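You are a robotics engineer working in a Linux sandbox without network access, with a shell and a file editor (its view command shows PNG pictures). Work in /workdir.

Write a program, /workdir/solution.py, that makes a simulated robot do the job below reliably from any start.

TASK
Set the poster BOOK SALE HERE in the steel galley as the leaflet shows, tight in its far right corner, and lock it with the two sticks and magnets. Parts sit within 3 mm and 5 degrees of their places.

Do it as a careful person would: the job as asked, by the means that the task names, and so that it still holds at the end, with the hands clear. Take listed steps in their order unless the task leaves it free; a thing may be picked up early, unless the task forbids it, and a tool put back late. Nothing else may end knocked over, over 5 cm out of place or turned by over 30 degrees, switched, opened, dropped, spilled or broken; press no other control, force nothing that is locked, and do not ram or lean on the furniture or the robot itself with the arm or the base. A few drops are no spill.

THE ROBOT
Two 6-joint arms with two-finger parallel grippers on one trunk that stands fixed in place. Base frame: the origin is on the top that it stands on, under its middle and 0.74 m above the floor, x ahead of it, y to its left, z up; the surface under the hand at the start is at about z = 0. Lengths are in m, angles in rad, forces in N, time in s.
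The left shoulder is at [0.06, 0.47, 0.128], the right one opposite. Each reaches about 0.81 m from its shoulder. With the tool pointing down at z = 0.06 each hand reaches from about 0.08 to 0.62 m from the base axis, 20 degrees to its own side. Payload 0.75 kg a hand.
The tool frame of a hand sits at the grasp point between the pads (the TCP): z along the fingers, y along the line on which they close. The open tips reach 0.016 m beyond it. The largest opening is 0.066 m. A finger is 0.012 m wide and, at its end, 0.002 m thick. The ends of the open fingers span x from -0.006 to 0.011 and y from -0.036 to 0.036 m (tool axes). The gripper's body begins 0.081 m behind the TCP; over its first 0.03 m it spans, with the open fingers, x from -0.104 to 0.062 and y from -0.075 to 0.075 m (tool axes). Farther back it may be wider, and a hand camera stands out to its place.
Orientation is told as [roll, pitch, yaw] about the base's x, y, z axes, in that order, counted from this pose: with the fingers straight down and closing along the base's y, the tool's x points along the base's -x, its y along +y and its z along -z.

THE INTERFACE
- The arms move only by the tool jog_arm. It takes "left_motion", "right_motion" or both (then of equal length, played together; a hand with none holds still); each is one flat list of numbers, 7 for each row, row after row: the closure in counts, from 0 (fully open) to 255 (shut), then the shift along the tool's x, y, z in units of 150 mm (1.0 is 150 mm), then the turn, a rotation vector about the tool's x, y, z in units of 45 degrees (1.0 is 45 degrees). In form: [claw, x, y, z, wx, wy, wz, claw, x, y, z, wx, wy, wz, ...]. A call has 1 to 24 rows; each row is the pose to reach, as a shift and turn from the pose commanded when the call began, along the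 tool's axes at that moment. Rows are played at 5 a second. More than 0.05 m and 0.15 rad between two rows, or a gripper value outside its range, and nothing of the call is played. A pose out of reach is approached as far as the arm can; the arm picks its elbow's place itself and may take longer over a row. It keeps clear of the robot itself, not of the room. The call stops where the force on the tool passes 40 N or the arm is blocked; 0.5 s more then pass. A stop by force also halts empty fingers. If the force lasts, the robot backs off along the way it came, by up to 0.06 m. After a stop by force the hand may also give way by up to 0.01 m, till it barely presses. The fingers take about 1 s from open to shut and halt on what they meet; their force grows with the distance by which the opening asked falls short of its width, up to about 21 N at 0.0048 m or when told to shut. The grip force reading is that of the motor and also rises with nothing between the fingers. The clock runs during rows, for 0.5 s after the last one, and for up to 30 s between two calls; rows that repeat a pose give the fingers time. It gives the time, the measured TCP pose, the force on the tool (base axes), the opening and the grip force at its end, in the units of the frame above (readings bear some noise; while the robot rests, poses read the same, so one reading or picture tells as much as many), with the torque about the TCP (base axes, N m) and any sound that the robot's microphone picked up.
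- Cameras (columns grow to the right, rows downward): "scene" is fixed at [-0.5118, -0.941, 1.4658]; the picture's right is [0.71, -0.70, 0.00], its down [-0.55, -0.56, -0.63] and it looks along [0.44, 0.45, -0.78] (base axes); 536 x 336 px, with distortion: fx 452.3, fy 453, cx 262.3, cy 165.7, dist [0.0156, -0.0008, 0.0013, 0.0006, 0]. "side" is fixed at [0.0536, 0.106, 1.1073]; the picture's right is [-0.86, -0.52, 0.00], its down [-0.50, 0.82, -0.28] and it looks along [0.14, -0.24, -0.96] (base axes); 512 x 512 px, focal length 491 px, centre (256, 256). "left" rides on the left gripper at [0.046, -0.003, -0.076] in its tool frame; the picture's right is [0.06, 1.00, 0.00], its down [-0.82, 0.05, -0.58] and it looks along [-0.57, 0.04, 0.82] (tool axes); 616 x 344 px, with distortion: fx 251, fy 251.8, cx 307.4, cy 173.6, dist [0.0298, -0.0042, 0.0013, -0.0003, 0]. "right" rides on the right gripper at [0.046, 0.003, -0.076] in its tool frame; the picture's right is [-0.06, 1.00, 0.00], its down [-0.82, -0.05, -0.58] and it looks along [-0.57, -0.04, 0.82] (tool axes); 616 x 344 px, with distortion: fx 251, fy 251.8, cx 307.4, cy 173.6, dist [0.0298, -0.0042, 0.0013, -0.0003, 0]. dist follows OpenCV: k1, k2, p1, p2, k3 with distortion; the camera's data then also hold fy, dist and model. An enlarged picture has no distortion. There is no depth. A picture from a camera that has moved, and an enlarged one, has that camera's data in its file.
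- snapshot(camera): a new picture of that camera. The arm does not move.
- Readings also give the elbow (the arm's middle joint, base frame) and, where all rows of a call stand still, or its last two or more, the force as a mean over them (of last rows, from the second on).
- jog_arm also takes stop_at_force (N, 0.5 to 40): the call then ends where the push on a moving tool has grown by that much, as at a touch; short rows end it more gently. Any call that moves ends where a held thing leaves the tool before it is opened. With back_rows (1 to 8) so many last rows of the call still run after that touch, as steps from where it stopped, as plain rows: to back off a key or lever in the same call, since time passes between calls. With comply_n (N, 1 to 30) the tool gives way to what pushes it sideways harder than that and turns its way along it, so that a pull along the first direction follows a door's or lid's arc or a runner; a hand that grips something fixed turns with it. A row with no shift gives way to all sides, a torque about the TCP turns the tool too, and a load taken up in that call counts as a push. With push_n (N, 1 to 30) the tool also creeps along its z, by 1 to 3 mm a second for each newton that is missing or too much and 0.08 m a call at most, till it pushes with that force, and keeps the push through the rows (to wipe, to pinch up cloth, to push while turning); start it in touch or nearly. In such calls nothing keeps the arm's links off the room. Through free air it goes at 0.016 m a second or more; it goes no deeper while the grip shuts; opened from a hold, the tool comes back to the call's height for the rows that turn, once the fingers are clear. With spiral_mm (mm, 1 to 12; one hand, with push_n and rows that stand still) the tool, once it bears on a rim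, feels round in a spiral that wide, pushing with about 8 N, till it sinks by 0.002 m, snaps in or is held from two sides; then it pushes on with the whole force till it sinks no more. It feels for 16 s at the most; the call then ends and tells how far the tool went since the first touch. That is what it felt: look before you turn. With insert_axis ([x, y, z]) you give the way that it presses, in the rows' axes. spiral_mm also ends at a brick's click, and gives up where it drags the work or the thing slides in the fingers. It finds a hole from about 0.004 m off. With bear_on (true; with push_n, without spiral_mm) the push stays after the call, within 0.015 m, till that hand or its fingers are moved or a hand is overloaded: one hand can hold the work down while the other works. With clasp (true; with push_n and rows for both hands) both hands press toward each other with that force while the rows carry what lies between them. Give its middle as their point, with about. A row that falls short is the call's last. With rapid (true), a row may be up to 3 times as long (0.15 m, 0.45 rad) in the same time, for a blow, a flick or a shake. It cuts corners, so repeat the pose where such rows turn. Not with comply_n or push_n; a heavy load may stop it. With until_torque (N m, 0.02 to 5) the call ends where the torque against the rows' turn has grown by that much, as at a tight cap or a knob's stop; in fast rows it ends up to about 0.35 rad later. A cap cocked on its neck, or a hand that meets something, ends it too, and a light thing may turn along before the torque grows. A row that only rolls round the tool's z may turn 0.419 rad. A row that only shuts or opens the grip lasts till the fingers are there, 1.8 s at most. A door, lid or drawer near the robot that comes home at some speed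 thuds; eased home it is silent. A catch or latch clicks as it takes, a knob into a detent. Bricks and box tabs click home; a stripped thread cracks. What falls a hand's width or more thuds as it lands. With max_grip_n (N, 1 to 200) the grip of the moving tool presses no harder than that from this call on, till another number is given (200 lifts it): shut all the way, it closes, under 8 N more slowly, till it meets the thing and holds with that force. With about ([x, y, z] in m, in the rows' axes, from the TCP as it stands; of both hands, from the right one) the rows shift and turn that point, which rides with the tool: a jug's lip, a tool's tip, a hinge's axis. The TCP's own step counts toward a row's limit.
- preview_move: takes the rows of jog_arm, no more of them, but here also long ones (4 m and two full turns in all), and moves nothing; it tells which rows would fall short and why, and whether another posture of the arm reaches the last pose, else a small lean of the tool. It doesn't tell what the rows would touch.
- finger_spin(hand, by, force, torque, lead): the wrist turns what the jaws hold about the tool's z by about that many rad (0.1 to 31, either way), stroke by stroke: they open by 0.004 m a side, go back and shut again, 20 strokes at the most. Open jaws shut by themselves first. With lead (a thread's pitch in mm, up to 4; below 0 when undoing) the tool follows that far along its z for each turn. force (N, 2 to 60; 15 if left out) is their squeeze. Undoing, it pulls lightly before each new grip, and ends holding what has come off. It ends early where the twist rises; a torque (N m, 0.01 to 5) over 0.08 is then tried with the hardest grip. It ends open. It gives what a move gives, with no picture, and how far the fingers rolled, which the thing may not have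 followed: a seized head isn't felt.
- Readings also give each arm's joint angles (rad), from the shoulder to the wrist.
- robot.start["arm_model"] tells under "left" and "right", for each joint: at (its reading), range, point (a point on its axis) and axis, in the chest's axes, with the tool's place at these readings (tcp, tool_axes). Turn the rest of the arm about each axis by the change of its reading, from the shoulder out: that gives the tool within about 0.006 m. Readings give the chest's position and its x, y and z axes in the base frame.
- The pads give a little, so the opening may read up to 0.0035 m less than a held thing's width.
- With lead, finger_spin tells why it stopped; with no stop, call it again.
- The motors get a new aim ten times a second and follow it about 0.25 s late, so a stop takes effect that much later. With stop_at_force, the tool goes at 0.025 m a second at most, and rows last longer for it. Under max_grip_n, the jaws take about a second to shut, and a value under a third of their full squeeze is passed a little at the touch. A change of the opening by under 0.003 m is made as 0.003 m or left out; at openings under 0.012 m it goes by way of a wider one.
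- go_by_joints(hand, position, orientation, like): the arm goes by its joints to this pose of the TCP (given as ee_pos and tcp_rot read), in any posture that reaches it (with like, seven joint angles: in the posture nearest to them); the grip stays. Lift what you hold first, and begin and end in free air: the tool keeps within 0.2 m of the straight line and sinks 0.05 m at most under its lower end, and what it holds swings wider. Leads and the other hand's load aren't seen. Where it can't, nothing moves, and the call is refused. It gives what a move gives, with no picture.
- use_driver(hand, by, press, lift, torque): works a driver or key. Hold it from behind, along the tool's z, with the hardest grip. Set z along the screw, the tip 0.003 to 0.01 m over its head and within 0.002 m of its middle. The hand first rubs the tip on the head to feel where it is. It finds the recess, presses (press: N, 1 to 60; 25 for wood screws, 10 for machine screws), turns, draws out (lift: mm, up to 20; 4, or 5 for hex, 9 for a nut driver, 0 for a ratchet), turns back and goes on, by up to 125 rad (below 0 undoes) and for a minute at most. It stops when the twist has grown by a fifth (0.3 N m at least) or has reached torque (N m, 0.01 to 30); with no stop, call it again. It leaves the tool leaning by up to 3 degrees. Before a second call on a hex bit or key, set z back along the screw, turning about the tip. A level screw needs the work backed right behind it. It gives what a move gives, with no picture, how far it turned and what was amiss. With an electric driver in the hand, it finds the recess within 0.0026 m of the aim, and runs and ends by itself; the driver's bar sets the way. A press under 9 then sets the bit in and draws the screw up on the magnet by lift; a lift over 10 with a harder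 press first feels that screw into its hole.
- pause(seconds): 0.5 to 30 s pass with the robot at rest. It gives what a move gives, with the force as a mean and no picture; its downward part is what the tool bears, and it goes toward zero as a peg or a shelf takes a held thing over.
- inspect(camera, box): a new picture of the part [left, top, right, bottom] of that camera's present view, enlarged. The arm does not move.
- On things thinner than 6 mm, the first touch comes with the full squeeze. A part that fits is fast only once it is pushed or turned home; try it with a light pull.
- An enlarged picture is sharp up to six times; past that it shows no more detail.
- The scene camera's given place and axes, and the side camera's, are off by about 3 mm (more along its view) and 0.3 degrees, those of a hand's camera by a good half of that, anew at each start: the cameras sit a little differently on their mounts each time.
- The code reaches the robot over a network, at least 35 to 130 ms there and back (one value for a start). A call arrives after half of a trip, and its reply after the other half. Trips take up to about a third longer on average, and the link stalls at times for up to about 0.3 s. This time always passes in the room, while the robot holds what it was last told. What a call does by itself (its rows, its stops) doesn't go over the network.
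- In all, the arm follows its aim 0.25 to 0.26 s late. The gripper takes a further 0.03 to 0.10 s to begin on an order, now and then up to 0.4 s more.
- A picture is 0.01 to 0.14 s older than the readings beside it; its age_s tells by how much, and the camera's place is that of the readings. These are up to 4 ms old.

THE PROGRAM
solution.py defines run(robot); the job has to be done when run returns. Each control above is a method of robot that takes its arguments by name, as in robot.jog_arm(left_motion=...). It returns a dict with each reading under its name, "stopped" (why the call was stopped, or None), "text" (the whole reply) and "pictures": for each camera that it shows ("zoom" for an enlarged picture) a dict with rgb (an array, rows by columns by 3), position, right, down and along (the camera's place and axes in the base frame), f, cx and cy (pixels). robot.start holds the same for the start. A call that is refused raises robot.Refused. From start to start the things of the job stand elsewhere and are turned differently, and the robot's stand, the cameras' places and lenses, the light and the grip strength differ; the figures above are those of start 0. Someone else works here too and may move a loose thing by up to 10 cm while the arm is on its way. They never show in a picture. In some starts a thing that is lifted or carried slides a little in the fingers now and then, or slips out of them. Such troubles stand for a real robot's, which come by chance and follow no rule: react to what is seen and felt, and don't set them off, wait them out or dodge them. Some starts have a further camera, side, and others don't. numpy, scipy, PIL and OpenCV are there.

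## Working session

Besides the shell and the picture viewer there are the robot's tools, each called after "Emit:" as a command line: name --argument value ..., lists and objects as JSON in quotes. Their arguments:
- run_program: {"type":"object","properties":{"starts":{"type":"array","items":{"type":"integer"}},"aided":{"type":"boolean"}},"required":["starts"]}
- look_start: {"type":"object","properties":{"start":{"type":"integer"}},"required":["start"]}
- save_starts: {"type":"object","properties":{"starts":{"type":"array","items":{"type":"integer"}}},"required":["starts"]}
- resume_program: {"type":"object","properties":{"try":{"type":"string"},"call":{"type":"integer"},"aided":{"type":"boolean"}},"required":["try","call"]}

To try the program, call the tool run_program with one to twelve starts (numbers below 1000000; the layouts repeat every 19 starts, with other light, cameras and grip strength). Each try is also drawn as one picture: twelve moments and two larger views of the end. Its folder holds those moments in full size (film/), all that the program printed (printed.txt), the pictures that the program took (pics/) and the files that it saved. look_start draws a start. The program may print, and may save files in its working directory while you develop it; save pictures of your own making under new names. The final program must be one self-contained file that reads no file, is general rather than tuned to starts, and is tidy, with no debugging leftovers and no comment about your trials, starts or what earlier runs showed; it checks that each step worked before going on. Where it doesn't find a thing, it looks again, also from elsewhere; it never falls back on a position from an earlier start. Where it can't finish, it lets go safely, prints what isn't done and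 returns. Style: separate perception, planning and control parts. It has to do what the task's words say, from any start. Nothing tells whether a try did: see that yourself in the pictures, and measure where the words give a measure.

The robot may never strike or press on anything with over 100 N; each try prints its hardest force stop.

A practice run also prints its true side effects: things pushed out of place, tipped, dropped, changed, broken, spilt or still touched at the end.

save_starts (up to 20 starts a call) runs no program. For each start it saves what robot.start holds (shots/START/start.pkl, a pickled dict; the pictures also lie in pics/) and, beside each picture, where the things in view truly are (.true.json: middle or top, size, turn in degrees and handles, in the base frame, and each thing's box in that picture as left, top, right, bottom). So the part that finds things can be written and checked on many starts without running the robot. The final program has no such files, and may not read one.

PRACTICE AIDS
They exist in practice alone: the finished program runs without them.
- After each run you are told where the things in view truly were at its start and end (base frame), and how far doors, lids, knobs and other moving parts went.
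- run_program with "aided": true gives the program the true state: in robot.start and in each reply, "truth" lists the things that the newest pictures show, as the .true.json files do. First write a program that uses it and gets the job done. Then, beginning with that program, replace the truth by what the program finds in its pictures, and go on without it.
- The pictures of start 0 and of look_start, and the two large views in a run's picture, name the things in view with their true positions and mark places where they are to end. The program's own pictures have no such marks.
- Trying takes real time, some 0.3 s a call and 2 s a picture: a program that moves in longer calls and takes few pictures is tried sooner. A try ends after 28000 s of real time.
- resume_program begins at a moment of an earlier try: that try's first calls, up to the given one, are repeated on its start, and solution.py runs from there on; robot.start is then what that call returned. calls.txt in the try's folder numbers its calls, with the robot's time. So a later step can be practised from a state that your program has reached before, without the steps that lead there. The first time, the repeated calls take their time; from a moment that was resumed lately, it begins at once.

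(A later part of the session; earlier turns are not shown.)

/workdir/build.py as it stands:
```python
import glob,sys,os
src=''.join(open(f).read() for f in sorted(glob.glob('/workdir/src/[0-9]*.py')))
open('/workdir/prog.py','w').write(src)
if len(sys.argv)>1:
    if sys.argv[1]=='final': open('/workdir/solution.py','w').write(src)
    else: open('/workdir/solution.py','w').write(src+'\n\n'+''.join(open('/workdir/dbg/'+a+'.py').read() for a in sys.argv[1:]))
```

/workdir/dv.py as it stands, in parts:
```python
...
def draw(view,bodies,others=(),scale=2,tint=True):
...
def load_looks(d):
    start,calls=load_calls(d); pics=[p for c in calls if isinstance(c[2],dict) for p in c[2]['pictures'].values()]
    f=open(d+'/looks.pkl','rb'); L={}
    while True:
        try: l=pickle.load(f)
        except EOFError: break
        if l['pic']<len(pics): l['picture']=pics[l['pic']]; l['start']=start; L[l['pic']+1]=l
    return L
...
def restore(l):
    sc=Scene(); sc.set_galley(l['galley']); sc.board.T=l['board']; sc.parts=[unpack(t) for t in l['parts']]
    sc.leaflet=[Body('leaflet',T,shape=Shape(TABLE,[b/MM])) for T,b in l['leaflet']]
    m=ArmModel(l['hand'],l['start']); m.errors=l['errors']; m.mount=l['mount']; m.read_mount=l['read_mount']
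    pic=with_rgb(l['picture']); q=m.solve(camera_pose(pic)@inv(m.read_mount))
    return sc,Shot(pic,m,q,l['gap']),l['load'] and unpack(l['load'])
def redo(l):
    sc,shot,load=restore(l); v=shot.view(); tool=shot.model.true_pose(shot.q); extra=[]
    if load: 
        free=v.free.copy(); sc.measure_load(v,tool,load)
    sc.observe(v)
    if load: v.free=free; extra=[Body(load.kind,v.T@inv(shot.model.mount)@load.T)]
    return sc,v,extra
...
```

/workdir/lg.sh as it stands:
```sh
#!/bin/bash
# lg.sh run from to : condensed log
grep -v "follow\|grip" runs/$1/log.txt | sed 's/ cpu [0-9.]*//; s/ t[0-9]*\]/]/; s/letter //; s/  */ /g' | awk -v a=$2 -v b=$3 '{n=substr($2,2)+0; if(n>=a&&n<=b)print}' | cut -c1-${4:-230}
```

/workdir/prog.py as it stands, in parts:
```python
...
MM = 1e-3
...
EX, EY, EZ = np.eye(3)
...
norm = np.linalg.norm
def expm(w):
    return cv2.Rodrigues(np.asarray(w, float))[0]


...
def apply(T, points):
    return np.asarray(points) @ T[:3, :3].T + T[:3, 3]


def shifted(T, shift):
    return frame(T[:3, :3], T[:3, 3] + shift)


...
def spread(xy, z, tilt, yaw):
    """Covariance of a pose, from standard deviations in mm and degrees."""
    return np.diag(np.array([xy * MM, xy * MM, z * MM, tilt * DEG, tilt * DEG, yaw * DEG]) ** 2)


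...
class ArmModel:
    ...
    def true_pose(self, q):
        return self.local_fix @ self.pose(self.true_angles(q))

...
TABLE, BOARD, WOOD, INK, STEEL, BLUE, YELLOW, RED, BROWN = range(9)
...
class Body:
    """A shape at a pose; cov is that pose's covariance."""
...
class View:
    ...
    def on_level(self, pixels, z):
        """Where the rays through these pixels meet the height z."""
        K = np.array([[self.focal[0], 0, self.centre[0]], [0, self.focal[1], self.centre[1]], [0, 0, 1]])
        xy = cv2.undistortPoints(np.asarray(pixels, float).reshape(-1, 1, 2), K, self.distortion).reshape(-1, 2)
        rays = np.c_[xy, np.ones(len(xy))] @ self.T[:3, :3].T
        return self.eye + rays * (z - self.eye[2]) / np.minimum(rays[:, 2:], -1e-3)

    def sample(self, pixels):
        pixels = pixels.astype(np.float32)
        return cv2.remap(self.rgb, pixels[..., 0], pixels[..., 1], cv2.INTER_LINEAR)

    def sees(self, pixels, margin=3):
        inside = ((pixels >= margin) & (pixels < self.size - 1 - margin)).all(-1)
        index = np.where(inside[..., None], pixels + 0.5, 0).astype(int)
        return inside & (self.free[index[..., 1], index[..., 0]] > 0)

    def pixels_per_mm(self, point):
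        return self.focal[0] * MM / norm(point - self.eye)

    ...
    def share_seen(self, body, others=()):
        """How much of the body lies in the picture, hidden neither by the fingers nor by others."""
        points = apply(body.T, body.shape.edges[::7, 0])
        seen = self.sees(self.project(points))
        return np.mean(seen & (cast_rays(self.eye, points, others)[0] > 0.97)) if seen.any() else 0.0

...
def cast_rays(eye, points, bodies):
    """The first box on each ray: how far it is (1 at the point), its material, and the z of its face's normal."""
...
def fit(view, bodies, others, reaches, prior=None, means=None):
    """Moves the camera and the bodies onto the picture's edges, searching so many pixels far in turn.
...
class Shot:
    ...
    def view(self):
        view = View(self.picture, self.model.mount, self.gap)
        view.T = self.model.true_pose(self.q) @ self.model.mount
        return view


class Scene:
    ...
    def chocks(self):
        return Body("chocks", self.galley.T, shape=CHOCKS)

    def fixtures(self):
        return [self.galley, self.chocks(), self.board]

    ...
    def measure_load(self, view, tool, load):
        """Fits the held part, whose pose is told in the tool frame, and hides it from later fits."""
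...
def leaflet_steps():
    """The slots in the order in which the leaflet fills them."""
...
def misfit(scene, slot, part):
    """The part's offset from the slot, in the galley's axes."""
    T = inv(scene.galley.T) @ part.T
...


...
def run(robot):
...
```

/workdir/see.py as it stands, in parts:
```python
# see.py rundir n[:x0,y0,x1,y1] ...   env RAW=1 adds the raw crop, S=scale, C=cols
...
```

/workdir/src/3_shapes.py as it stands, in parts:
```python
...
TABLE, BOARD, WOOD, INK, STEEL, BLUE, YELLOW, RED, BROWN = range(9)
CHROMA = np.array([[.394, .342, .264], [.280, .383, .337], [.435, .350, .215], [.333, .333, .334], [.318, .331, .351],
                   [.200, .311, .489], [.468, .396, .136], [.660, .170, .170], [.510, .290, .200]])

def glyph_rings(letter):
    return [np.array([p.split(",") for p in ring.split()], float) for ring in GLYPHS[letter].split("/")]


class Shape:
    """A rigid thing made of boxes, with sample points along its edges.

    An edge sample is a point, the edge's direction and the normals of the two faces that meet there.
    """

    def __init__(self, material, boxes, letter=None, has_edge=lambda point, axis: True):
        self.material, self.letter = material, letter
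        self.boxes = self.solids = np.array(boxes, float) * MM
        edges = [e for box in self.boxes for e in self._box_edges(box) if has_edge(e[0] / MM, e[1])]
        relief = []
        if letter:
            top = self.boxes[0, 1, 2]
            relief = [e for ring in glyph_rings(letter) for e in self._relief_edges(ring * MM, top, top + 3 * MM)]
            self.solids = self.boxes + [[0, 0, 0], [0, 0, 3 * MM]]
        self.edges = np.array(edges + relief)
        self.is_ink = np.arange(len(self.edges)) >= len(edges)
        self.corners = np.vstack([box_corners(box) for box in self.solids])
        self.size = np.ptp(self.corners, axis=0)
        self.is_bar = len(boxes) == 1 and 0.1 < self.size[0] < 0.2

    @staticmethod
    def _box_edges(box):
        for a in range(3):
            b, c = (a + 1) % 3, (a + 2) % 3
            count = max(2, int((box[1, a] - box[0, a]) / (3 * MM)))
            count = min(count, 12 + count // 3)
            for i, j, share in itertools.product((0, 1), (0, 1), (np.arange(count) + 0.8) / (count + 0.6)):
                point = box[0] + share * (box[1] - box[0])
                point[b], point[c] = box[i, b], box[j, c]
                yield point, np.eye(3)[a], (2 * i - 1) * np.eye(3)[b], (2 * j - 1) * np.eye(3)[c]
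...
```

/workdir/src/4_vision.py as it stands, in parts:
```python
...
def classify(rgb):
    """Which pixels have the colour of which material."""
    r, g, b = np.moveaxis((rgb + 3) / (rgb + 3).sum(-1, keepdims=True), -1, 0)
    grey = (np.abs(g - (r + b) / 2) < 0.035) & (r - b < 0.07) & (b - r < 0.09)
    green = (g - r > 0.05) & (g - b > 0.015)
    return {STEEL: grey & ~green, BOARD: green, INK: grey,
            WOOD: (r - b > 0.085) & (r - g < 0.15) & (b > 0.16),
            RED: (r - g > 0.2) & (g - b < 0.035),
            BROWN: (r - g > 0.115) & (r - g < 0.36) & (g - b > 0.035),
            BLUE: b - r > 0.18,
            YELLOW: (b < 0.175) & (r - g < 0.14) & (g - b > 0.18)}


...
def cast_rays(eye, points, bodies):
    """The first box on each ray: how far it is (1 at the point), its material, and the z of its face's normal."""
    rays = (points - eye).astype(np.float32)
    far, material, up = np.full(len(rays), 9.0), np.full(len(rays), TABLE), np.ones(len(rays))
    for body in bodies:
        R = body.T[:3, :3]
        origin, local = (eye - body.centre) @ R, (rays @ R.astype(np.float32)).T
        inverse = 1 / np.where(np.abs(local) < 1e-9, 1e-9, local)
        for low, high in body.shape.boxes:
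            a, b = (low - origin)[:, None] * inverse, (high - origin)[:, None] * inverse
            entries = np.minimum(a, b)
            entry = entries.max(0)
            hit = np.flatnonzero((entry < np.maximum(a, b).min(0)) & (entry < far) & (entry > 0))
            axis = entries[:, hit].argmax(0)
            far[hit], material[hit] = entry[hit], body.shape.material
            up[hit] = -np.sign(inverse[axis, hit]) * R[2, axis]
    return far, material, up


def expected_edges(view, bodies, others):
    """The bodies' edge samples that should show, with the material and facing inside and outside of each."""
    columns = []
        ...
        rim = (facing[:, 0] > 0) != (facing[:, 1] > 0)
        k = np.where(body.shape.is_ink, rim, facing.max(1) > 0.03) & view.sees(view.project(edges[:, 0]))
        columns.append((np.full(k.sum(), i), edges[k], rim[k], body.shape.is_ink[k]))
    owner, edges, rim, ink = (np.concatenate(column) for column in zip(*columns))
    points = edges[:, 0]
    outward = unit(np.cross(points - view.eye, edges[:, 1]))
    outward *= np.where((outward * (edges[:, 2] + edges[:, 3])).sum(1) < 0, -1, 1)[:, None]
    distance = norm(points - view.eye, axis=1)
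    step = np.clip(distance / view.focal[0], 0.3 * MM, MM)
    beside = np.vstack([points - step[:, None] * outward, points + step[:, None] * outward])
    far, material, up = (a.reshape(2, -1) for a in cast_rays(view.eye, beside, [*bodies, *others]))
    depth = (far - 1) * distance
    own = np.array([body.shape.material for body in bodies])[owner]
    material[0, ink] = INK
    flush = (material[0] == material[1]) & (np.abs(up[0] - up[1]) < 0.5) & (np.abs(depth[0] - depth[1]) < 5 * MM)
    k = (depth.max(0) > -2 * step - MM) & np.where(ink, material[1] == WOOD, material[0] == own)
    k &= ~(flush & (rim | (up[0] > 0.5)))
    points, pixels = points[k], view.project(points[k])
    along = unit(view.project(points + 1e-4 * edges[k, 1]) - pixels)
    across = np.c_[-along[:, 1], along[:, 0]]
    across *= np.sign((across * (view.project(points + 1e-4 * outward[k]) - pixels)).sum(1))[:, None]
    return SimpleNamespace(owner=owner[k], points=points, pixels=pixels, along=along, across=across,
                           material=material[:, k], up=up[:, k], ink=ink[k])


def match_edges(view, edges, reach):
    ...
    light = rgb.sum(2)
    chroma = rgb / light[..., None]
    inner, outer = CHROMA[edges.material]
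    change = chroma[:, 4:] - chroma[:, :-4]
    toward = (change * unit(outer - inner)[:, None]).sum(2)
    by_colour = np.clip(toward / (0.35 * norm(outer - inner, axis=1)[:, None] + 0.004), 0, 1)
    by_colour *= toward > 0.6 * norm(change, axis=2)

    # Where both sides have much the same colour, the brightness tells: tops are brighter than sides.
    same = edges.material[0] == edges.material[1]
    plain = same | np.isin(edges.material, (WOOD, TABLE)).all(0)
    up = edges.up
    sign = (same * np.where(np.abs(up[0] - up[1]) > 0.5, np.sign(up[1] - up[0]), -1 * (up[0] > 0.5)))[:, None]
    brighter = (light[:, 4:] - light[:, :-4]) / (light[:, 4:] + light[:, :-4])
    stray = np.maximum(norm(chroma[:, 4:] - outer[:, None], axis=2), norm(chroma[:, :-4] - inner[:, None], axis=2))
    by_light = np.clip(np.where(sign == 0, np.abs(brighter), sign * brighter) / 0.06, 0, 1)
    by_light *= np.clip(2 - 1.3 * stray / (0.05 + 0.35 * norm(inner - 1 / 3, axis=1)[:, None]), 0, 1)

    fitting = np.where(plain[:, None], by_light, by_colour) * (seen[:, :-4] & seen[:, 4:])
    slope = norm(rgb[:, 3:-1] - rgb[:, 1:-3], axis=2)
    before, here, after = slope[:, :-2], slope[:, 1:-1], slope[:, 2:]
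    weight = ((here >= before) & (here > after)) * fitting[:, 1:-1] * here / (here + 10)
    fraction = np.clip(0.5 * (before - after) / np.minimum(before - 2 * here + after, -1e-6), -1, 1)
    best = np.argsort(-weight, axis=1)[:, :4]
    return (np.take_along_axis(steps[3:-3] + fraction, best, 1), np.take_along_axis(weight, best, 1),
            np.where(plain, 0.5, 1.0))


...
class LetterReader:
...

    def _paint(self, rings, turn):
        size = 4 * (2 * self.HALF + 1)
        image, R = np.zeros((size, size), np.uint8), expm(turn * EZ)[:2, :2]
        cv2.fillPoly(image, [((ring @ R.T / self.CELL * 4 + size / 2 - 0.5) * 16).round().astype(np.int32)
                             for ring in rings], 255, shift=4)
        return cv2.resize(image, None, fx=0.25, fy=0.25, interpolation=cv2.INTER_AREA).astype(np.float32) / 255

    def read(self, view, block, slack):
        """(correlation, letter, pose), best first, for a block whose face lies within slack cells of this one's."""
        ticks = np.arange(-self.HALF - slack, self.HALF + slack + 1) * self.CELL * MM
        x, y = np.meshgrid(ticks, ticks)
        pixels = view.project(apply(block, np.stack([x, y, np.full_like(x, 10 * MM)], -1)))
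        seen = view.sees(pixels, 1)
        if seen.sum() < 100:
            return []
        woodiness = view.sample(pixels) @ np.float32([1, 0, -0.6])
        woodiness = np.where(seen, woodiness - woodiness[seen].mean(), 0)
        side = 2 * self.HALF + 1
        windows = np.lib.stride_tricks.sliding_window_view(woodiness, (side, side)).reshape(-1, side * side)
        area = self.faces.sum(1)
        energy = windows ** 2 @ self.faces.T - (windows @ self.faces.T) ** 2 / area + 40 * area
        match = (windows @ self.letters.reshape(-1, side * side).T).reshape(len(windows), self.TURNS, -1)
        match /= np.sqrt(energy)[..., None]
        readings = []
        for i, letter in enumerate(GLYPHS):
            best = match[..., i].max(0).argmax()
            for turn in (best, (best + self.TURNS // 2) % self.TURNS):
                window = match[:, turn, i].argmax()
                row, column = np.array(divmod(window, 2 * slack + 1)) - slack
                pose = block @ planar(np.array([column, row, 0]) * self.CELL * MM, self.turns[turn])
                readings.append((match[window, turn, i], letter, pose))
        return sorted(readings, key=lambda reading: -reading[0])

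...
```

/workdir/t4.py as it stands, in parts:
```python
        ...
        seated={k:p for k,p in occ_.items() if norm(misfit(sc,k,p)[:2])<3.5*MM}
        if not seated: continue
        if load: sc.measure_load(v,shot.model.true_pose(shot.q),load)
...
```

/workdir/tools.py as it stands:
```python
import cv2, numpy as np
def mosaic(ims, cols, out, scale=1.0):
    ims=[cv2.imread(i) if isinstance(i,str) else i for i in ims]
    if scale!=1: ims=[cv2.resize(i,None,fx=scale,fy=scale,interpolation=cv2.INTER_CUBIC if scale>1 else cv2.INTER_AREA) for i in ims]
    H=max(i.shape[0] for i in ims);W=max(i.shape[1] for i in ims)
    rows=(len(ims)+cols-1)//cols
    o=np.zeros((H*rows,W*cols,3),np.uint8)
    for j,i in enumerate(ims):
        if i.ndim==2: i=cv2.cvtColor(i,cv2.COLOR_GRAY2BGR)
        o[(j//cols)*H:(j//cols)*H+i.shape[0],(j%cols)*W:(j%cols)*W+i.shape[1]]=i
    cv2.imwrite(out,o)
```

```bash
cd /workdir; python - <<'E'
import re
def sub(f,a,b,n=1):
    s=open(f).read(); assert s.count(a)>=1,(f,a); open(f,'w').write(s.replace(a,b,n))
f='src/3_shapes.py'
sub(f,'''

class Shape:
    """A rigid''','''

def paint(rings, cell, half):
    """Filled rings as a square picture of 2 half + 1 cells; rows run along y."""
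    size = 4 * (2 * half + 1)
    image = np.zeros((size, size), np.uint8)
    cv2.fillPoly(image, [((ring / cell * 4 + size / 2 - 0.5) * 16).round().astype(np.int32) for ring in rings], 255,
                 shift=4)
    return cv2.resize(image, None, fx=0.25, fy=0.25, interpolation=cv2.INTER_AREA).astype(np.float32) / 255


class Shape:
    """A rigid''')
sub(f,'''            self.solids = self.boxes + [[0, 0, 0], [0, 0, 3 * MM]]
''','''            self.solids = self.boxes + [[0, 0, 0], [0, 0, 3 * MM]]
            self.stencil = paint(glyph_rings(letter), 0.25, 80) > 0.5
''')
sub(f,'''    @staticmethod
    def _box_edges''','''    def inked(self, xy):
        column, row = np.clip(xy / (0.25 * MM) + 80.5, 0, 160).astype(int)
        return self.stencil[row, column]

    @staticmethod
    def _box_edges''')
f='src/4_vision.py'
sub(f,'''            up[hit] = -np.sign(inverse[axis, hit]) * R[2, axis]
''','''            up[hit] = -np.sign(inverse[axis, hit]) * R[2, axis]
        for rise in np.array([3, 2, 1, 0.1]) * MM if body.shape.letter else ():
            entry = (body.shape.boxes[0, 1, 2] + rise - origin[2]) * inverse[2]
            hit = (entry < far) & (entry > 0) & body.shape.inked(origin[:2, None] + entry * local[:2])
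            far[hit], material[hit] = entry[hit], INK
''')
sub(f,'step = np.clip(distance / view.focal[0], 0.3 * MM, MM)','step = np.clip(1.8 * distance / view.focal[0], 0.5 * MM, 1.5 * MM)')
sub(f,'''    material[0, ink] = INK
''','')
sub(f,'''    k = (depth.max(0) > -2 * step - MM) & np.where(ink, material[1] == WOOD, material[0] == own)
''','''    k = (depth.max(0) > -2 * step - MM) & (material[0] == np.where(ink, INK, own))
    k &= np.where((material == INK).any(0), (material == WOOD).any(0), True)
''')
sub(f,'''material=material[:, k], up=up[:, k], ink=ink[k])''','''material=material[:, k], up=up[:, k])''')
s=open(f).read()
a=s.index('    # Where both sides have much'); b=s.index('    slope = norm(rgb[:, 3:-1]')
s=s[:a]+'''    # Where both sides have much the same colour, the brightness tells: tops are brighter than sides, and ink is dark.
    same, ink, up = edges.material[0] == edges.material[1], edges.material == INK, edges.up
    plain = same | np.isin(edges.material, (WOOD, TABLE)).all(0)
    sign = same * np.where(np.abs(up[0] - up[1]) > 0.5, np.sign(up[1] - up[0]), -1 * (up[0] > 0.5)) + ink[0] - ink[1]
    brighter = (light[:, 4:] - light[:, :-4]) / (light[:, 4:] + light[:, :-4])
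    brighter = np.where(sign[:, None] == 0, np.abs(brighter), sign[:, None] * brighter)
    stray = np.maximum(norm(chroma[:, 4:] - outer[:, None], axis=2) * ~ink[1, :, None],
                       norm(chroma[:, :-4] - inner[:, None], axis=2) * ~ink[0, :, None])
    allowed = 0.05 + 0.35 * norm(np.where(ink[0, :, None], outer, inner) - 1 / 3, axis=1)[:, None]
    by_light = np.clip(brighter / np.where(plain, 0.06, 0.2)[:, None], 0, 1) * np.clip(2 - 1.3 * stray / allowed, 0, 1)

    fitting = np.where((plain | ink.any(0))[:, None], by_light, by_colour) * (seen[:, :-4] & seen[:, 4:])
'''+s[b:]
a=s.index('    def _paint(self'); b=s.index('    def read(self')
s=s[:a]+'''    def _paint(self, rings, turn):
        return paint([ring @ expm(turn * EZ)[:2, :2].T for ring in rings], self.CELL, self.HALF)

'''+s[b:]
open(f,'w').write(s)
s=open('t4.py').read()
s=s.replace("        if not seated: continue","        if not seated or (run[-1]=='0' and (38<n<50 or n>79)) or (run[-1]=='4' and n>int(os.environ.get('N4',55))): continue")
open('t4.py','w').write(s)
E
./lg.sh 009_start4 40 75 170 | grep plan | cut -c1-90 | head -24; python t4.py;  S=1.5 C=2 python see.py 009_start0 38 62 64 78
```

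```text
[123 p40] plan 3 (O) of BOOK FETCH left cost 2.7 O(168 369 11 y-53 t0 s0.87 b0.0) w 42 gap
[125 p41] plan 3 (O) of BOOK FETCH left cost 2.0 O(168 369 12 y-53 t0 s0.97 b0.0) w 42 gap
[140 p43] plan 3 (O) of BOOK PUSH right cost 0.8 [1. 0. 0.] gap 16 lean 26 ['O']
[143 p44] plan 3 (O) of BOOK PUSH right cost 0.0 [1. 0. 0.] gap 16 lean 26 ['O']
[149 p45] plan 4 (K) of BOOK FETCH left cost 1.7 K(246 319 20 y173 t0 s0.91 b0.0) w 42 gap
[153 p46] plan 4 (K) of BOOK FETCH left cost 1.0 K(245 320 21 y173 t0 s0.74 b0.0) w 42 gap
[166 p48] plan 4 (K) of BOOK PUSH right cost 0.8 [1. 0. 0.] gap 16 lean 26 ['K']
[169 p49] plan 4 (K) of BOOK PUSH right cost 0.0 [1. 0. 0.] gap 16 lean 26 ['K']
[175 p50] plan the strip after BOOK FETCH left cost 2.2 strip(465 346 18 y7 t2 s0.84 b0.0)
[178 p51] plan the strip after BOOK FETCH left cost 1.5 strip(466 345 17 y8 t2 s0.93 b2.0)
[211 p57] plan the strip after BOOK PUSH right cost 0.8 [1. 0. 0.] gap 60 lean 26 ['strip'
[214 p58] plan the strip after BOOK PUSH right cost 0.0 [1. 0. 0.] gap 60 lean 26 ['strip'
[220 p59] plan the strip after BOOK FETCH right cost 0.8 strip(377 -76 45 y-88 t9 s0.62 b3
[224 p61] plan the strip after BOOK RELAY left cost 8.2 strip(518 244 15 y132 t11 s0.78 b0
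[227 p62] plan the strip after BOOK RELAY left cost 7.4 strip(516 243 15 y132 t11 s0.91 b2
[246 p65] plan the strip after BOOK FETCH right cost 0.8 strip(279 -27 21 y90 t0 s0.98 b2.
[248 p66] plan the strip after BOOK FETCH right cost 0.1 strip(279 -27 21 y90 t0 s0.98 b2.
[261 p68] plan the strip after BOOK PUSH right cost 0.8 [1. 0. 0.] gap 60 lean 26 ['strip'
[263 p69] plan the strip after BOOK PUSH right cost 0.0 [1. 0. 0.] gap 60 lean 26 ['strip'
[269 p70] plan the strip after BOOK PUSH right cost 0.1 [1. 0. 0.] gap 60 lean 26 ['strip'
[275 p71] plan the strip after BOOK PUSH right cost 0.1 [1. 0. 0.] gap 60 lean 26 ['strip'
[281 p72] plan the strip after BOOK PUSH right cost 0.1 [1. 0. 0.] gap 60 lean 26 ['strip'
[287 p73] plan the strip after BOOK PUSH right cost 0.1 [1. 0. 0.] gap 60 lean 26 ['strip'
[293 p74] plan the strip after BOOK PUSH right cost 0.1 [1. 0. 0.] gap 60 lean 26 ['strip'
block q 0.4 0.7 seen 0 n 2 score 0.90 min 0.85 mean [ 0.55  0.06 -0.  ] sd [0.38 0.23 0.19] max [0.43 0.29 0.19]
block q 0.4 0.7 seen 0.6 n 28 score 0.85 min 0.81 mean [ 0.41  2.07 -0.13] sd [0.18 0.83 0.15] max [0.43 2.55 0.47]
block q 0.7 1 seen 0 n 18 score 0.71 min 0.35 mean [ 0.45 -0.1   0.18] sd [0.23 0.51 0.46] max [0.64 1.01 0.8 ]
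block q 0.7 1 seen 0.6 n 45 score 0.88 min 0.66 mean [ 0.26  0.15 -0.04] sd [0.26 0.39 0.18] max [0.67 0.77 0.73]
block q 1 1.4 seen 0 n 6 score 0.79 min 0.43 mean [ 0.64 -0.41  0.15] sd [0.37 1.2  0.26] max [0.81 3.07 0.48]
block q 1 1.4 seen 0.6 n 34 score 0.88 min 0.71 mean [0.56 0.18 0.03] sd [0.22 0.46 0.25] max [0.61 1.6  0.52]
block q 1.4 2 seen 0 n 14 score 0.88 min 0.75 mean [0.35 0.17 0.13] sd [0.26 0.35 0.11] max [0.67 1.03 0.38]
block q 1.4 2 seen 0.6 n 10 score 0.86 min 0.72 mean [ 0.36 -0.02 -0.1 ] sd [0.27 0.24 0.21] max [0.59 0.33 0.53]
strip q 0.7 1 seen 0 n 2 score 0.53 min 0.48 mean [ 0.39 -0.12 -0.26] sd [0.03 0.01 0.03] max [0.24 0.13 0.3 ]
strip q 1 1.4 seen 0.6 n 5 score 0.70 min 0.64 mean [ 0.8  -0.3   0.18] sd [0.17 0.17 0.28] max [0.38 0.51 0.55]
strip q 1.4 2 seen 0 n 1 score 0.37 min 0.37 mean [1.56 0.   0.01] sd [0. 0. 0.] max [0.96 0.   0.01]
38 B 0.6 -0.1 0.4 s0.73; O 0.7 0.2 -0.1 s0.94;
62 B 0.6 -0.3 1.1 s0.74; O 0.4 -0.3 -1.4 s0.86; O 0.9 0.1 0.5 s0.91; K 0.7 0.3 -0.1 s0.89;
64 B 0.3 -0.3 1.1 s0.79; O 0.1 -0.1 -1.2 s0.90; O 0.5 0.2 0.6 s0.88; K 0.7 0.4 -0.3 s0.77;
78 B 0.8 0.1 0.1 s0.83; O 0.7 0.1 -0.1 s0.91; O 0.8 0.4 0.7 s0.85; K 0.6 0.4 -0.0 s0.78; stri 1.7 -0.2 -0.1 s0.44; S 0.5 0.3 0.2 s0.96;
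```

View /workdir/tmp/a.png

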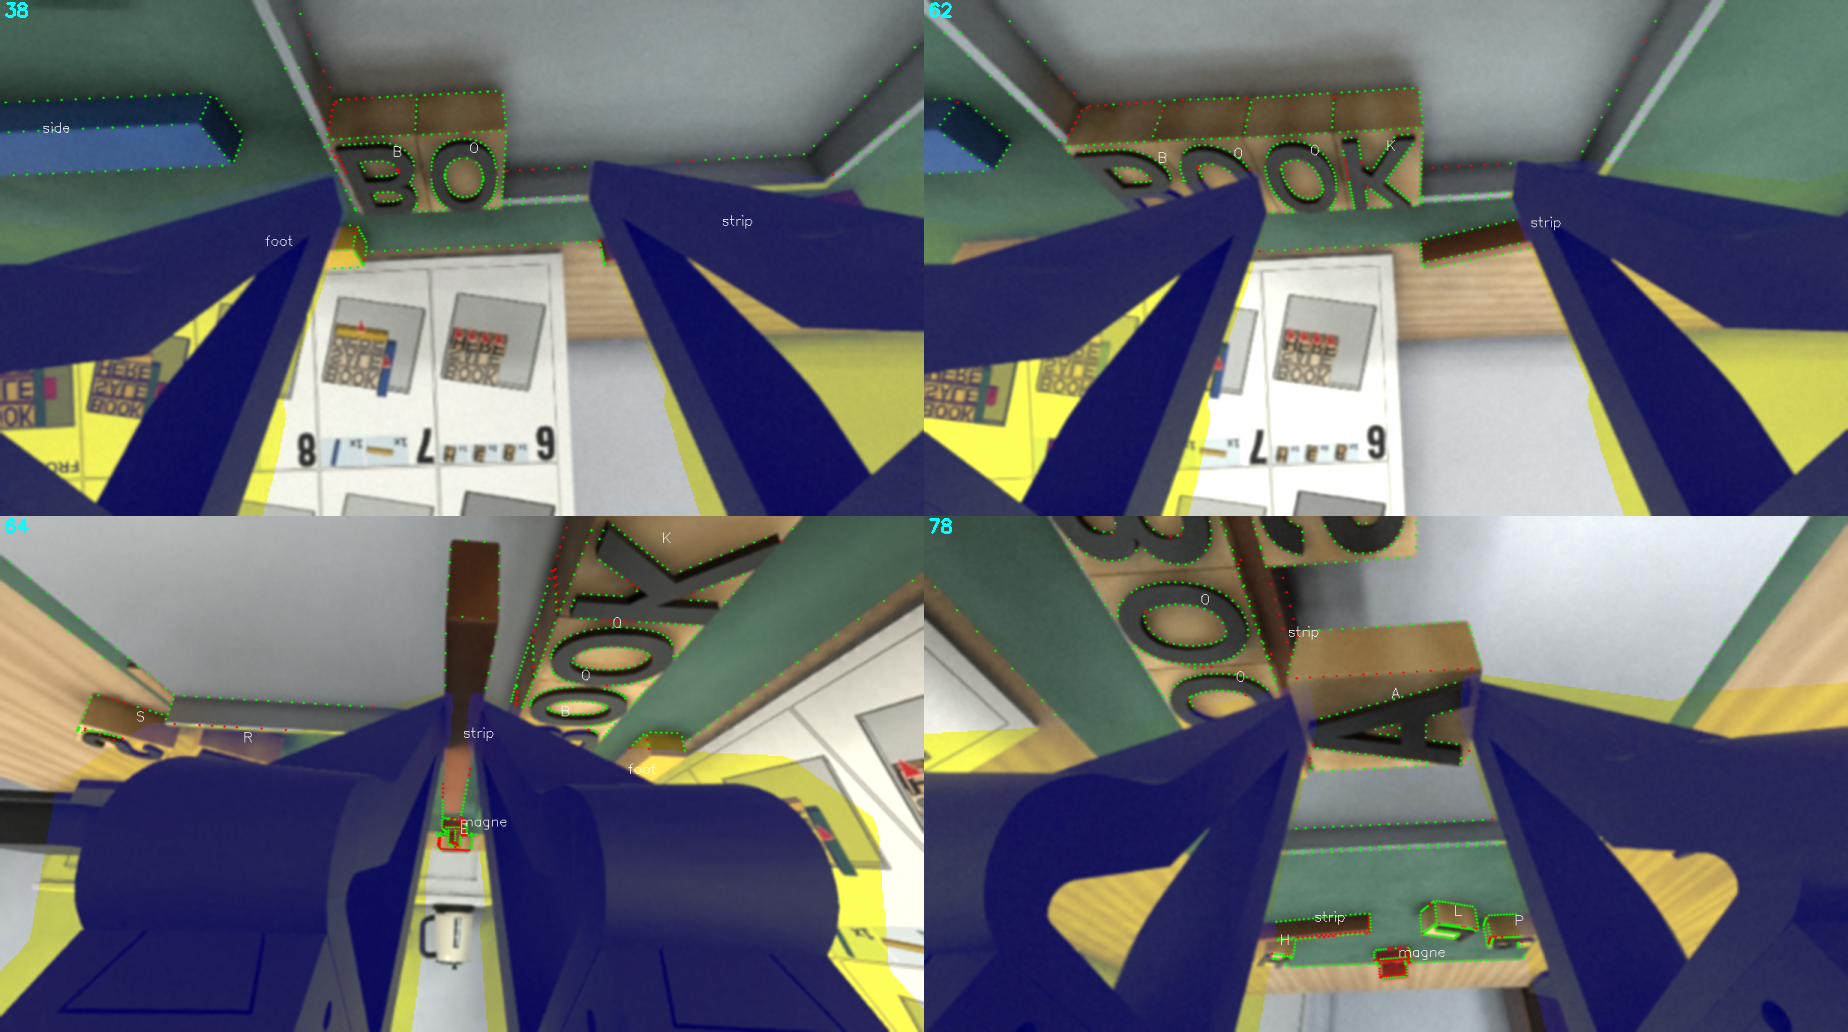

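```bash
cd /workdir; RAW=1 S=3 C=4 python see.py 009_start0 78:150,0,300,150 79:170,0,320,190 67:200,20,420,140 73:200,0,420,140; python - <<'E'
import cv2
im=cv2.imread('/workdir/tmp/a.png'); print(im.shape)
im=(255*(im/255.)**0.6).astype('uint8'); cv2.imwrite('/workdir/tmp/a.png',cv2.resize(im,None,fx=.7,fy=.7,interpolation=cv2.INTER_AREA))
E
```

```text
78 B 0.8 0.1 0.1 s0.83; O 0.7 0.1 -0.1 s0.91; O 0.8 0.4 0.7 s0.85; K 0.6 0.4 -0.0 s0.78; stri 1.7 -0.2 -0.1 s0.44; S 0.5 0.3 0.2 s0.96;
79 B 0.7 0.1 0.0 s0.87; O 0.7 0.1 0.1 s0.92; O 0.6 0.4 0.7 s0.84; K 0.4 0.6 0.1 s0.88; S -0.0 -0.0 0.1 s0.95; A -11.6 0.0 0.1 s0.97;
67 B 1.1 -0.2 0.4 s0.83; O 1.0 -0.0 -0.4 s0.95; O 1.2 0.2 -0.1 s0.92; K 1.1 0.2 -0.0 s0.85; stri 0.7 -0.1 -0.1 s0.64;
73 B 0.9 -0.0 -0.2 s0.79; O 1.0 0.2 0.3 s0.95; O 1.1 0.4 -0.0 s0.95; K 0.6 0.4 -0.0 s0.78; stri 0.4 -0.0 -0.3 s0.53; S 0.6 0.4 0.3 s0.86;
(1140, 2640, 3)
```

View /workdir/tmp/a.png

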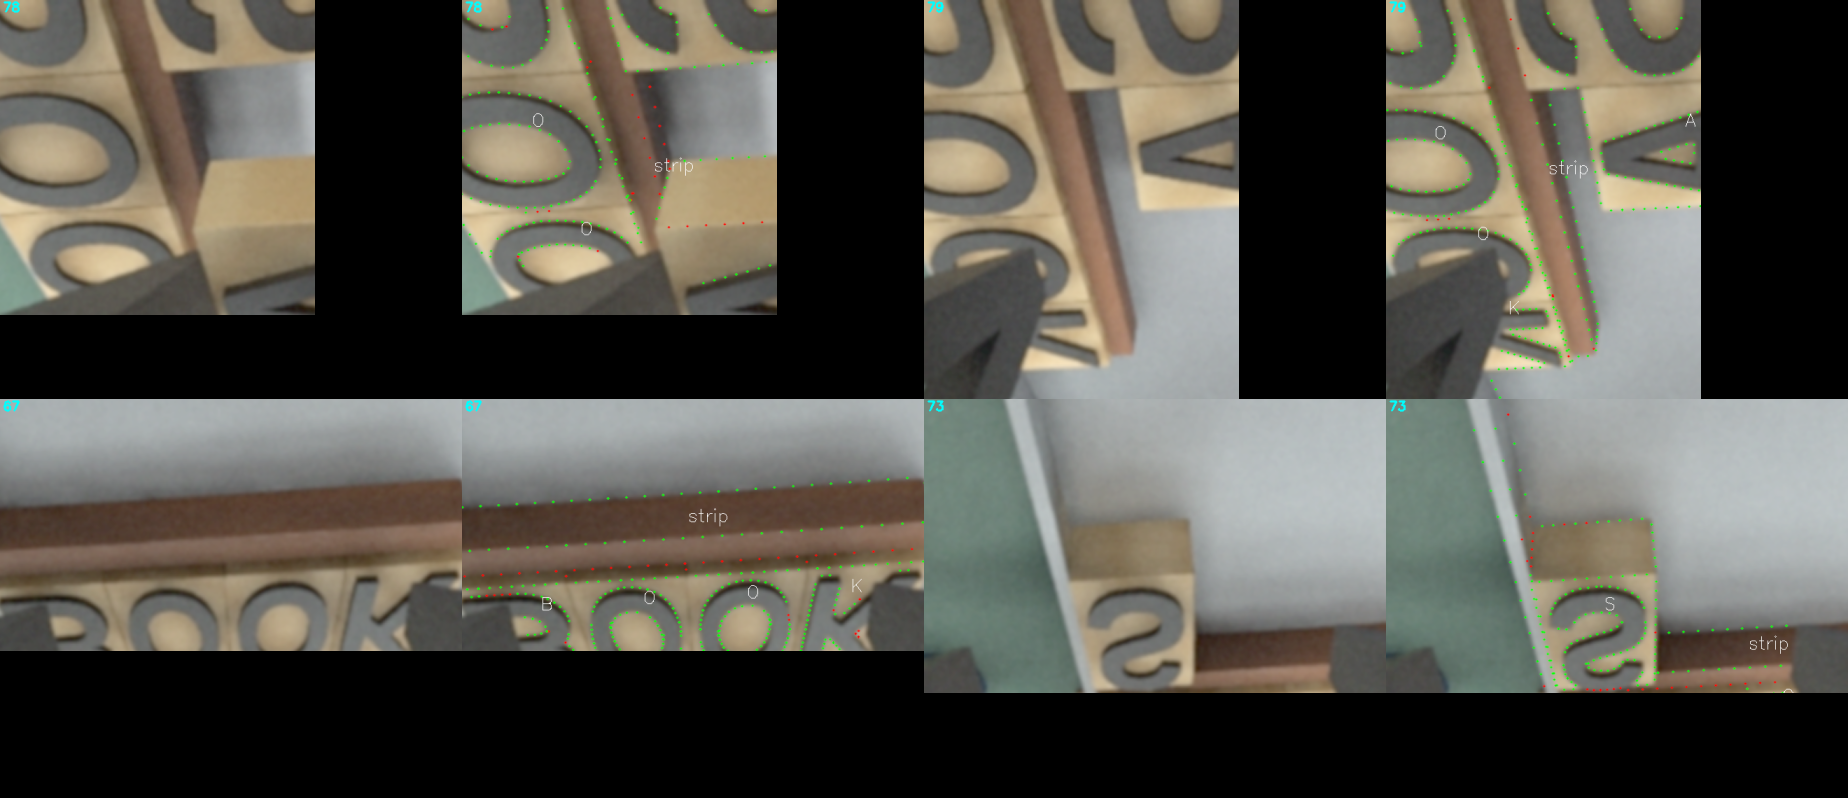

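```bash
cd /workdir; cat > t5.py <<'E'
from dv import *
from collections import defaultdict
D=defaultdict(list); names='TABLE BOARD WOOD INK STEEL BLUE YELLOW RED BROWN'.split()
for run,ns in (('009_start0',list(range(29,39))+list(range(55,79))),('009_start3',range(29,70)),('009_start4',range(29,59))):
    L=load_looks('runs/'+run)
    for n in ns:
        if n not in L or L[n]['load']: continue
        sc,v,_=redo(L[n]); g=np.stack(np.meshgrid(np.arange(4,612,4),np.arange(4,340,4)),-1).reshape(-1,2).astype(float)
        g=g[v.sees(g)]; res=[]
        for d in ((0,0),(2.5,0),(-2.5,0),(0,2.5),(0,-2.5)):
            res.append(cast_rays(v.eye,v.on_level(g+d,0),sc.parts+sc.fixtures()))
        m=np.array([r[1] for r in res]); u=np.array([r[2] for r in res])>.5
        k=(m==m[0]).all(0)&(u==u[0]).all(0)&(res[0][0]*norm(v.on_level(g,0)-v.eye,axis=1)<0.25)|((m==0).all(0)&(norm(v.on_level(g,0)-v.eye,axis=1)<0.2)&(v.on_level(g,0)[:,0]<.5))
        rgb=v.sample(g[None,k])[0]+4
        for c,mm,uu in zip(rgb,m[0,k],u[0,k]): D[names[mm],bool(uu),run[-1]].append(c)
for key in sorted(D):
    c=np.array(D[key])
    if len(c)>30:
        ch=c/c.sum(1,keepdims=True); print(key,len(c),'L',np.percentile(c.mean(1),[10,50,90]).round(),'chroma',(np.median(ch,0)*1000).round(),'iqr',(np.diff(np.percentile(ch,[10,90],axis=0),axis=0)[0]*1000).round())
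E
python t5.py | grep -v "BOARD\|TABLE"
```

```text
('BLUE', False, '0') 1449 L [26. 34. 44.] chroma [188. 321. 491.] iqr [28. 11. 28.]
('BLUE', False, '3') 1634 L [38. 46. 55.] chroma [191. 321. 488.] iqr [21.  9. 23.]
('BLUE', False, '4') 1351 L [34. 41. 47.] chroma [187. 316. 496.] iqr [26.  9. 26.]
('BLUE', True, '0') 1714 L [80. 87. 96.] chroma [220. 315. 465.] iqr [28.  5. 31.]
('BLUE', True, '3') 4704 L [ 93. 103. 114.] chroma [208. 315. 477.] iqr [22.  5. 21.]
('BLUE', True, '4') 1792 L [102. 112. 119.] chroma [214. 310. 475.] iqr [23.  5. 27.]
('BROWN', False, '0') 929 L [21. 28. 40.] chroma [472. 309. 220.] iqr [40. 23. 43.]
('BROWN', False, '4') 364 L [25. 33. 67.] chroma [458. 308. 236.] iqr [37. 22. 25.]
('BROWN', True, '0') 566 L [ 49.  68. 100.] chroma [451. 312. 237.] iqr [44.  9. 37.]
('BROWN', True, '4') 361 L [ 76.  93. 131.] chroma [408. 315. 276.] iqr [48.  9. 40.]
('INK', True, '0') 3641 L [34. 51. 65.] chroma [335. 338. 328.] iqr [25.  8. 25.]
('INK', True, '3') 3584 L [37. 48. 61.] chroma [331. 339. 331.] iqr [24.  8. 24.]
('INK', True, '4') 3090 L [46. 66. 79.] chroma [320. 334. 346.] iqr [28.  8. 29.]
('RED', False, '0') 181 L [35. 40. 46.] chroma [663. 187. 150.] iqr [73. 43. 31.]
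('RED', False, '4') 53 L [38. 44. 50.] chroma [648. 185. 166.] iqr [64. 33. 31.]
('RED', True, '0') 150 L [ 51.  91. 105.] chroma [589. 211. 199.] iqr [126.  56.  71.]
('STEEL', False, '0') 3442 L [48. 67. 77.] chroma [317. 339. 344.] iqr [31.  9. 30.]
('STEEL', False, '3') 8527 L [50. 60. 67.] chroma [309. 341. 350.] iqr [19. 22. 33.]
('STEEL', False, '4') 3505 L [53. 76. 92.] chroma [306. 335. 359.] iqr [21.  7. 22.]
('STEEL', True, '0') 38383 L [ 89. 122. 177.] chroma [321. 338. 342.] iqr [12.  7.  9.]
('STEEL', True, '3') 25550 L [ 86. 113. 139.] chroma [313. 339. 347.] iqr [13.  3. 14.]
('STEEL', True, '4') 35751 L [105. 153. 200.] chroma [310. 334. 355.] iqr [15.  6. 16.]
('WOOD', False, '0') 3299 L [34. 57. 76.] chroma [419. 347. 233.] iqr [29. 17. 30.]
('WOOD', False, '3') 6580 L [44. 61. 74.] chroma [403. 356. 240.] iqr [22.  9. 23.]
('WOOD', False, '4') 3133 L [36. 58. 89.] chroma [405. 347. 247.] iqr [31. 16. 28.]
('WOOD', True, '0') 3124 L [ 78. 109. 152.] chroma [409. 346. 245.] iqr [23.  8. 25.]
('WOOD', True, '3') 2865 L [ 97. 121. 150.] chroma [403. 350. 247.] iqr [19.  6. 18.]
('WOOD', True, '4') 2513 L [101. 135. 174.] chroma [391. 346. 264.] iqr [25.  7. 24.]
('YELLOW', False, '0') 207 L [46. 65. 74.] chroma [478. 397. 124.] iqr [23.  9. 30.]
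('YELLOW', False, '3') 1464 L [54. 63. 72.] chroma [472. 402. 126.] iqr [11.  7. 15.]
('YELLOW', False, '4') 149 L [60. 66. 73.] chroma [461. 398. 141.] iqr [11.  7. 16.]
('YELLOW', True, '0') 256 L [110. 128. 141.] chroma [462. 390. 148.] iqr [11.  6. 16.]
('YELLOW', True, '3') 202 L [139. 148. 156.] chroma [458. 393. 149.] iqr [5. 3. 6.]
('YELLOW', True, '4') 102 L [148. 151. 156.] chroma [446. 387. 166.] iqr [11.  6. 17.]
```

```bash
cd /workdir; python t5.py | grep "BOARD\|TABLE"; cat > ed.py <<'E'
def sub(f,a,b,n=1):
    f='/workdir/'+f; s=open(f).read(); assert s.count(a)>=1,(f,a); open(f,'w').write(s.replace(a,b,n))
def cut(f,a,b,new):
    f='/workdir/'+f; s=open(f).read(); i=s.index(a); j=s.index(b,i) if b else len(s); open(f,'w').write(s[:i]+new+s[j:])
E
python - <<'E'
from ed import *
cut('src/3_shapes.py','CHROMA = ','\n\n\ndef glyph_rings','''CHROMA = np.array([[.388, .342, .270], [.280, .383, .337], [.405, .349, .246], [.330, .337, .333], [.313, .338, .349],
                   [.200, .317, .483], [.464, .395, .141], [.630, .195, .175], [.445, .311, .244]])''')
sub('src/4_vision.py','BROWN: (r - g > 0.115) & (r - g < 0.36) & (g - b > 0.035),','BROWN: (g < 0.326) & (r - g > 0.07) & (r - g < 0.3) & (g - b > 0.025),')
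E
python t4.py; python t2.py runs/008_start*
```

```text
('BOARD', True, '0') 38772 L [54. 70. 85.] chroma [286. 383. 331.] iqr [14. 10. 12.]
('BOARD', True, '3') 88606 L [57. 72. 83.] chroma [282. 384. 334.] iqr [13. 11.  8.]
('BOARD', True, '4') 28768 L [ 65.  82. 101.] chroma [275. 377. 347.] iqr [18.  9. 15.]
('TABLE', True, '0') 11091 L [ 71. 126. 148.] chroma [397. 340. 263.] iqr [22.  6. 24.]
('TABLE', True, '3') 3374 L [ 97. 117. 128.] chroma [388. 342. 269.] iqr [14.  4. 14.]
('TABLE', True, '4') 6578 L [ 83. 134. 156.] chroma [369. 341. 289.] iqr [28.  7. 30.]
block q 0.4 0.7 seen 0 n 2 score 0.90 min 0.85 mean [0.54 0.07 0.  ] sd [0.38 0.23 0.19] max [0.43 0.29 0.19]
block q 0.4 0.7 seen 0.6 n 28 score 0.85 min 0.83 mean [ 0.42  2.08 -0.13] sd [0.18 0.84 0.15] max [0.43 2.55 0.47]
block q 0.7 1 seen 0 n 18 score 0.72 min 0.36 mean [ 0.45 -0.1   0.19] sd [0.24 0.51 0.46] max [0.65 1.01 0.8 ]
block q 0.7 1 seen 0.6 n 44 score 0.89 min 0.66 mean [ 0.25  0.15 -0.04] sd [0.26 0.4  0.19] max [0.68 0.77 0.75]
block q 1 1.4 seen 0 n 6 score 0.79 min 0.43 mean [ 0.62 -0.42  0.16] sd [0.34 1.19 0.29] max [0.74 3.04 0.53]
block q 1 1.4 seen 0.6 n 35 score 0.88 min 0.75 mean [0.56 0.16 0.02] sd [0.22 0.46 0.24] max [0.6  1.59 0.52]
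block q 1.4 2 seen 0 n 14 score 0.89 min 0.78 mean [0.34 0.16 0.13] sd [0.25 0.36 0.11] max [0.68 1.03 0.39]
block q 1.4 2 seen 0.6 n 10 score 0.86 min 0.76 mean [ 0.36 -0.02 -0.11] sd [0.27 0.24 0.21] max [0.59 0.34 0.56]
strip q 0.7 1 seen 0 n 2 score 0.60 min 0.59 mean [ 0.35 -0.06 -0.25] sd [0.05 0.04 0.08] max [0.29 0.1  0.33]
strip q 1 1.4 seen 0.6 n 5 score 0.70 min 0.64 mean [ 0.8  -0.3   0.19] sd [0.18 0.16 0.29] max [0.39 0.51 0.57]
strip q 1.4 2 seen 0 n 1 score 0.65 min 0.65 mean [1.78 0.01 0.01] sd [0. 0. 0.] max [1.18 0.01 0.01]
galley [ 433.24 -183.71   13.  ] -0.14 board [-79.01  95.27] [array([-0.42,  0.03])] t 16.3
[ 0.22  0.08  0.02 -1.71  1.87 -0.2 ] [ 0.21  0.12 -0.32  0.11  0.02  0.12] [-3.52 -0.36  0.9 ]
[-1.03 -0.44  0.1   3.27  1.21  3.43] [ 0.57 -0.24  0.17  0.32  0.22  0.12] [ 1.47  0.68 -1.23]
0 mean [-5.81 -2.82 -0.51  0.03] sd [1.15 0.61 0.68 0.71] extra [('magnet', [367, 274, 22], 0), ('F', [327, -245, 21], 0), ('magnet', [372, -438, 22], 0), ('P', [250, 195, 21], 0)]
     S e=[-8.  -4.1 -0.4] dyaw=-179 tilt 0/0 sc 0.69
galley [ 440.08 -126.15   13.  ] 0.21 board [-79.03  96.24] [array([-0.42,  0.03])] t 10.6
[-0.17  0.08 -0.57  1.64 -0.51  1.49] [ 0.05 -0.1   0.29  0.34  0.23  0.01] [-2.23 -0.84 -0.32]
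[ 0.12  0.01  0.16 -2.1   0.64  1.09] [-0.15  0.07 -0.49 -0.   -0.04  0.01] [-2.25 -1.29  1.88]
1 mean [ 0.44  3.99 -0.23 -0.27] sd [1.29 0.58 0.53 0.82] extra [('magnet', [502, 293, 25], 2), ('F', [334, -188, 21], 0), ('magnet', [383, -489, 10], 114), ('P', [254, 250, 21], 0)]
     L e=[-1.6  5.4  1.6] dyaw=-3 tilt 5/0 sc 0.82
galley [438.25 -28.17  13.  ] 0.74 board [-79.03  96.45] [array([-0.42,  0.03])] t 11.7
[ 0.65 -0.08  0.27 -0.26 -0.99  3.87] [ 0.33  0.08 -0.62  0.07  0.07  0.08] [ 0.77  0.24 -2.23]
[-1.86 -0.31  0.07  2.83  2.15  0.12] [-0.08  0.07 -0.06  0.19 -0.2  -0.01] [-2.29 -2.05  0.23]
2 mean [-1.45  1.33  0.71  0.48] sd [4.29 1.71 3.89 1.13] extra [('F', [333, -90, 21], 0), ('magnet', [376, -341, 23], 2), ('P', [249, 347, 21], 0), ('magnet', [448, 402, 22], 0)]
     K e=[ 8.7  0.9 15.4] dyaw=-2 tilt 13/0 sc 0.68
galley [ 436.39 -128.77   13.  ] 0.14 board [-79.25  96.01] [array([-0.42,  0.03])] t 17.7
[-0.99 -0.17 -0.    2.35  1.36 -0.82] [ 0.24  0.04 -0.01  0.27 -0.25  0.03] [ 0.52 -0.47  0.05]
[-1.35 -0.41  0.55  2.74  1.33  1.26] [ 0.37 -0.07 -0.92  0.12 -0.4   0.09] [-0.88 -0.08 -0.64]
3 mean [-2.94  1.7  -1.07 -3.26] sd [ 1.64  1.05  1.89 14.26] extra [('magnet', [477, 265, 22], 0), ('F', [331, -190, 21], 0), ('magnet', [387, -419, 22], 0), ('P', [251, 249, 21], 0)]
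     O e=[-6.4  4.6 -4.7] dyaw=4 tilt 1/27 sc 0.70
     strip e=[ 1.6  0.1 -7.1] dyaw=-58 tilt 130/0 sc 0.76
```

```bash
cd /workdir; cat > t6.py <<'E'
from dv import *
ims=[]
for run,n,c in (('0',78,(150,0,300,150)),('0',79,(170,0,320,190)),('0',67,(160,20,460,140)),('0',73,(200,0,500,140)),('4',59,(160,20,460,140)),('0',71,(170,0,320,190))):
    L=load_looks('runs/009_start'+run); sc,shot,load=restore(L[n]); v=shot.view(); slot=leaflet_steps()[4]
    p=min([p for p in sc.parts if p.kind=='strip'],key=lambda p:norm(p.centre-apply(sc.galley.T,slot.T[:3,3]))); p.T=shifted(sc.galley.T@slot.T,.5*MM*EX)
    if load: sc.measure_load(v,shot.model.true_pose(shot.q),load)
    near=[q for q in sc.parts if v.pixels_per_mm(q.centre)>0.6 and v.share_seen(q)>0.2]
    galley, board = (Body(b.kind, b.T, shape=b.shape) for b in (sc.galley, sc.board))
    prior = block_diag(spread(2, 2, 0.3, 0.3), spread(0.01, 0.01, 0.01, 0.01), spread(1, 0.1, 0.01, 0.2),*[spread(1,.2,.4,1) for q in near])
    r=fit(v,[galley,board,*near],[sc.chocks()],(12,8,5,3),prior); print(n,r.score[near.index(p)+2],misfit(sc,slot,p)[:3]/MM)
    im=draw(v,[p],[q for q in near if q is not p]+[sc.galley],3,False)[3*c[1]:3*c[3],3*c[0]:3*c[2]]
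    ims.append(cv2.resize((255*(im/255.)**0.7).astype('uint8'),None,fx=.67,fy=.67,interpolation=cv2.INTER_AREA))
mosaic(ims,3,'tmp/a.png')
E
python t6.py
```

```text
78 0.44822166913920114 [1.69 0.   0.02]
79 0.6737947933801876 [ 1.02 -0.07  0.07]
67 0.643160093416586 [ 0.64 -0.12  0.02]
73 0.5885678603600275 [ 0.32  0.02 -0.03]
59 0.5317922763571329 [ 0.32 -0.32 -0.02]
71 0.7200622392187197 [ 0.82 -0.45  0.08]
```

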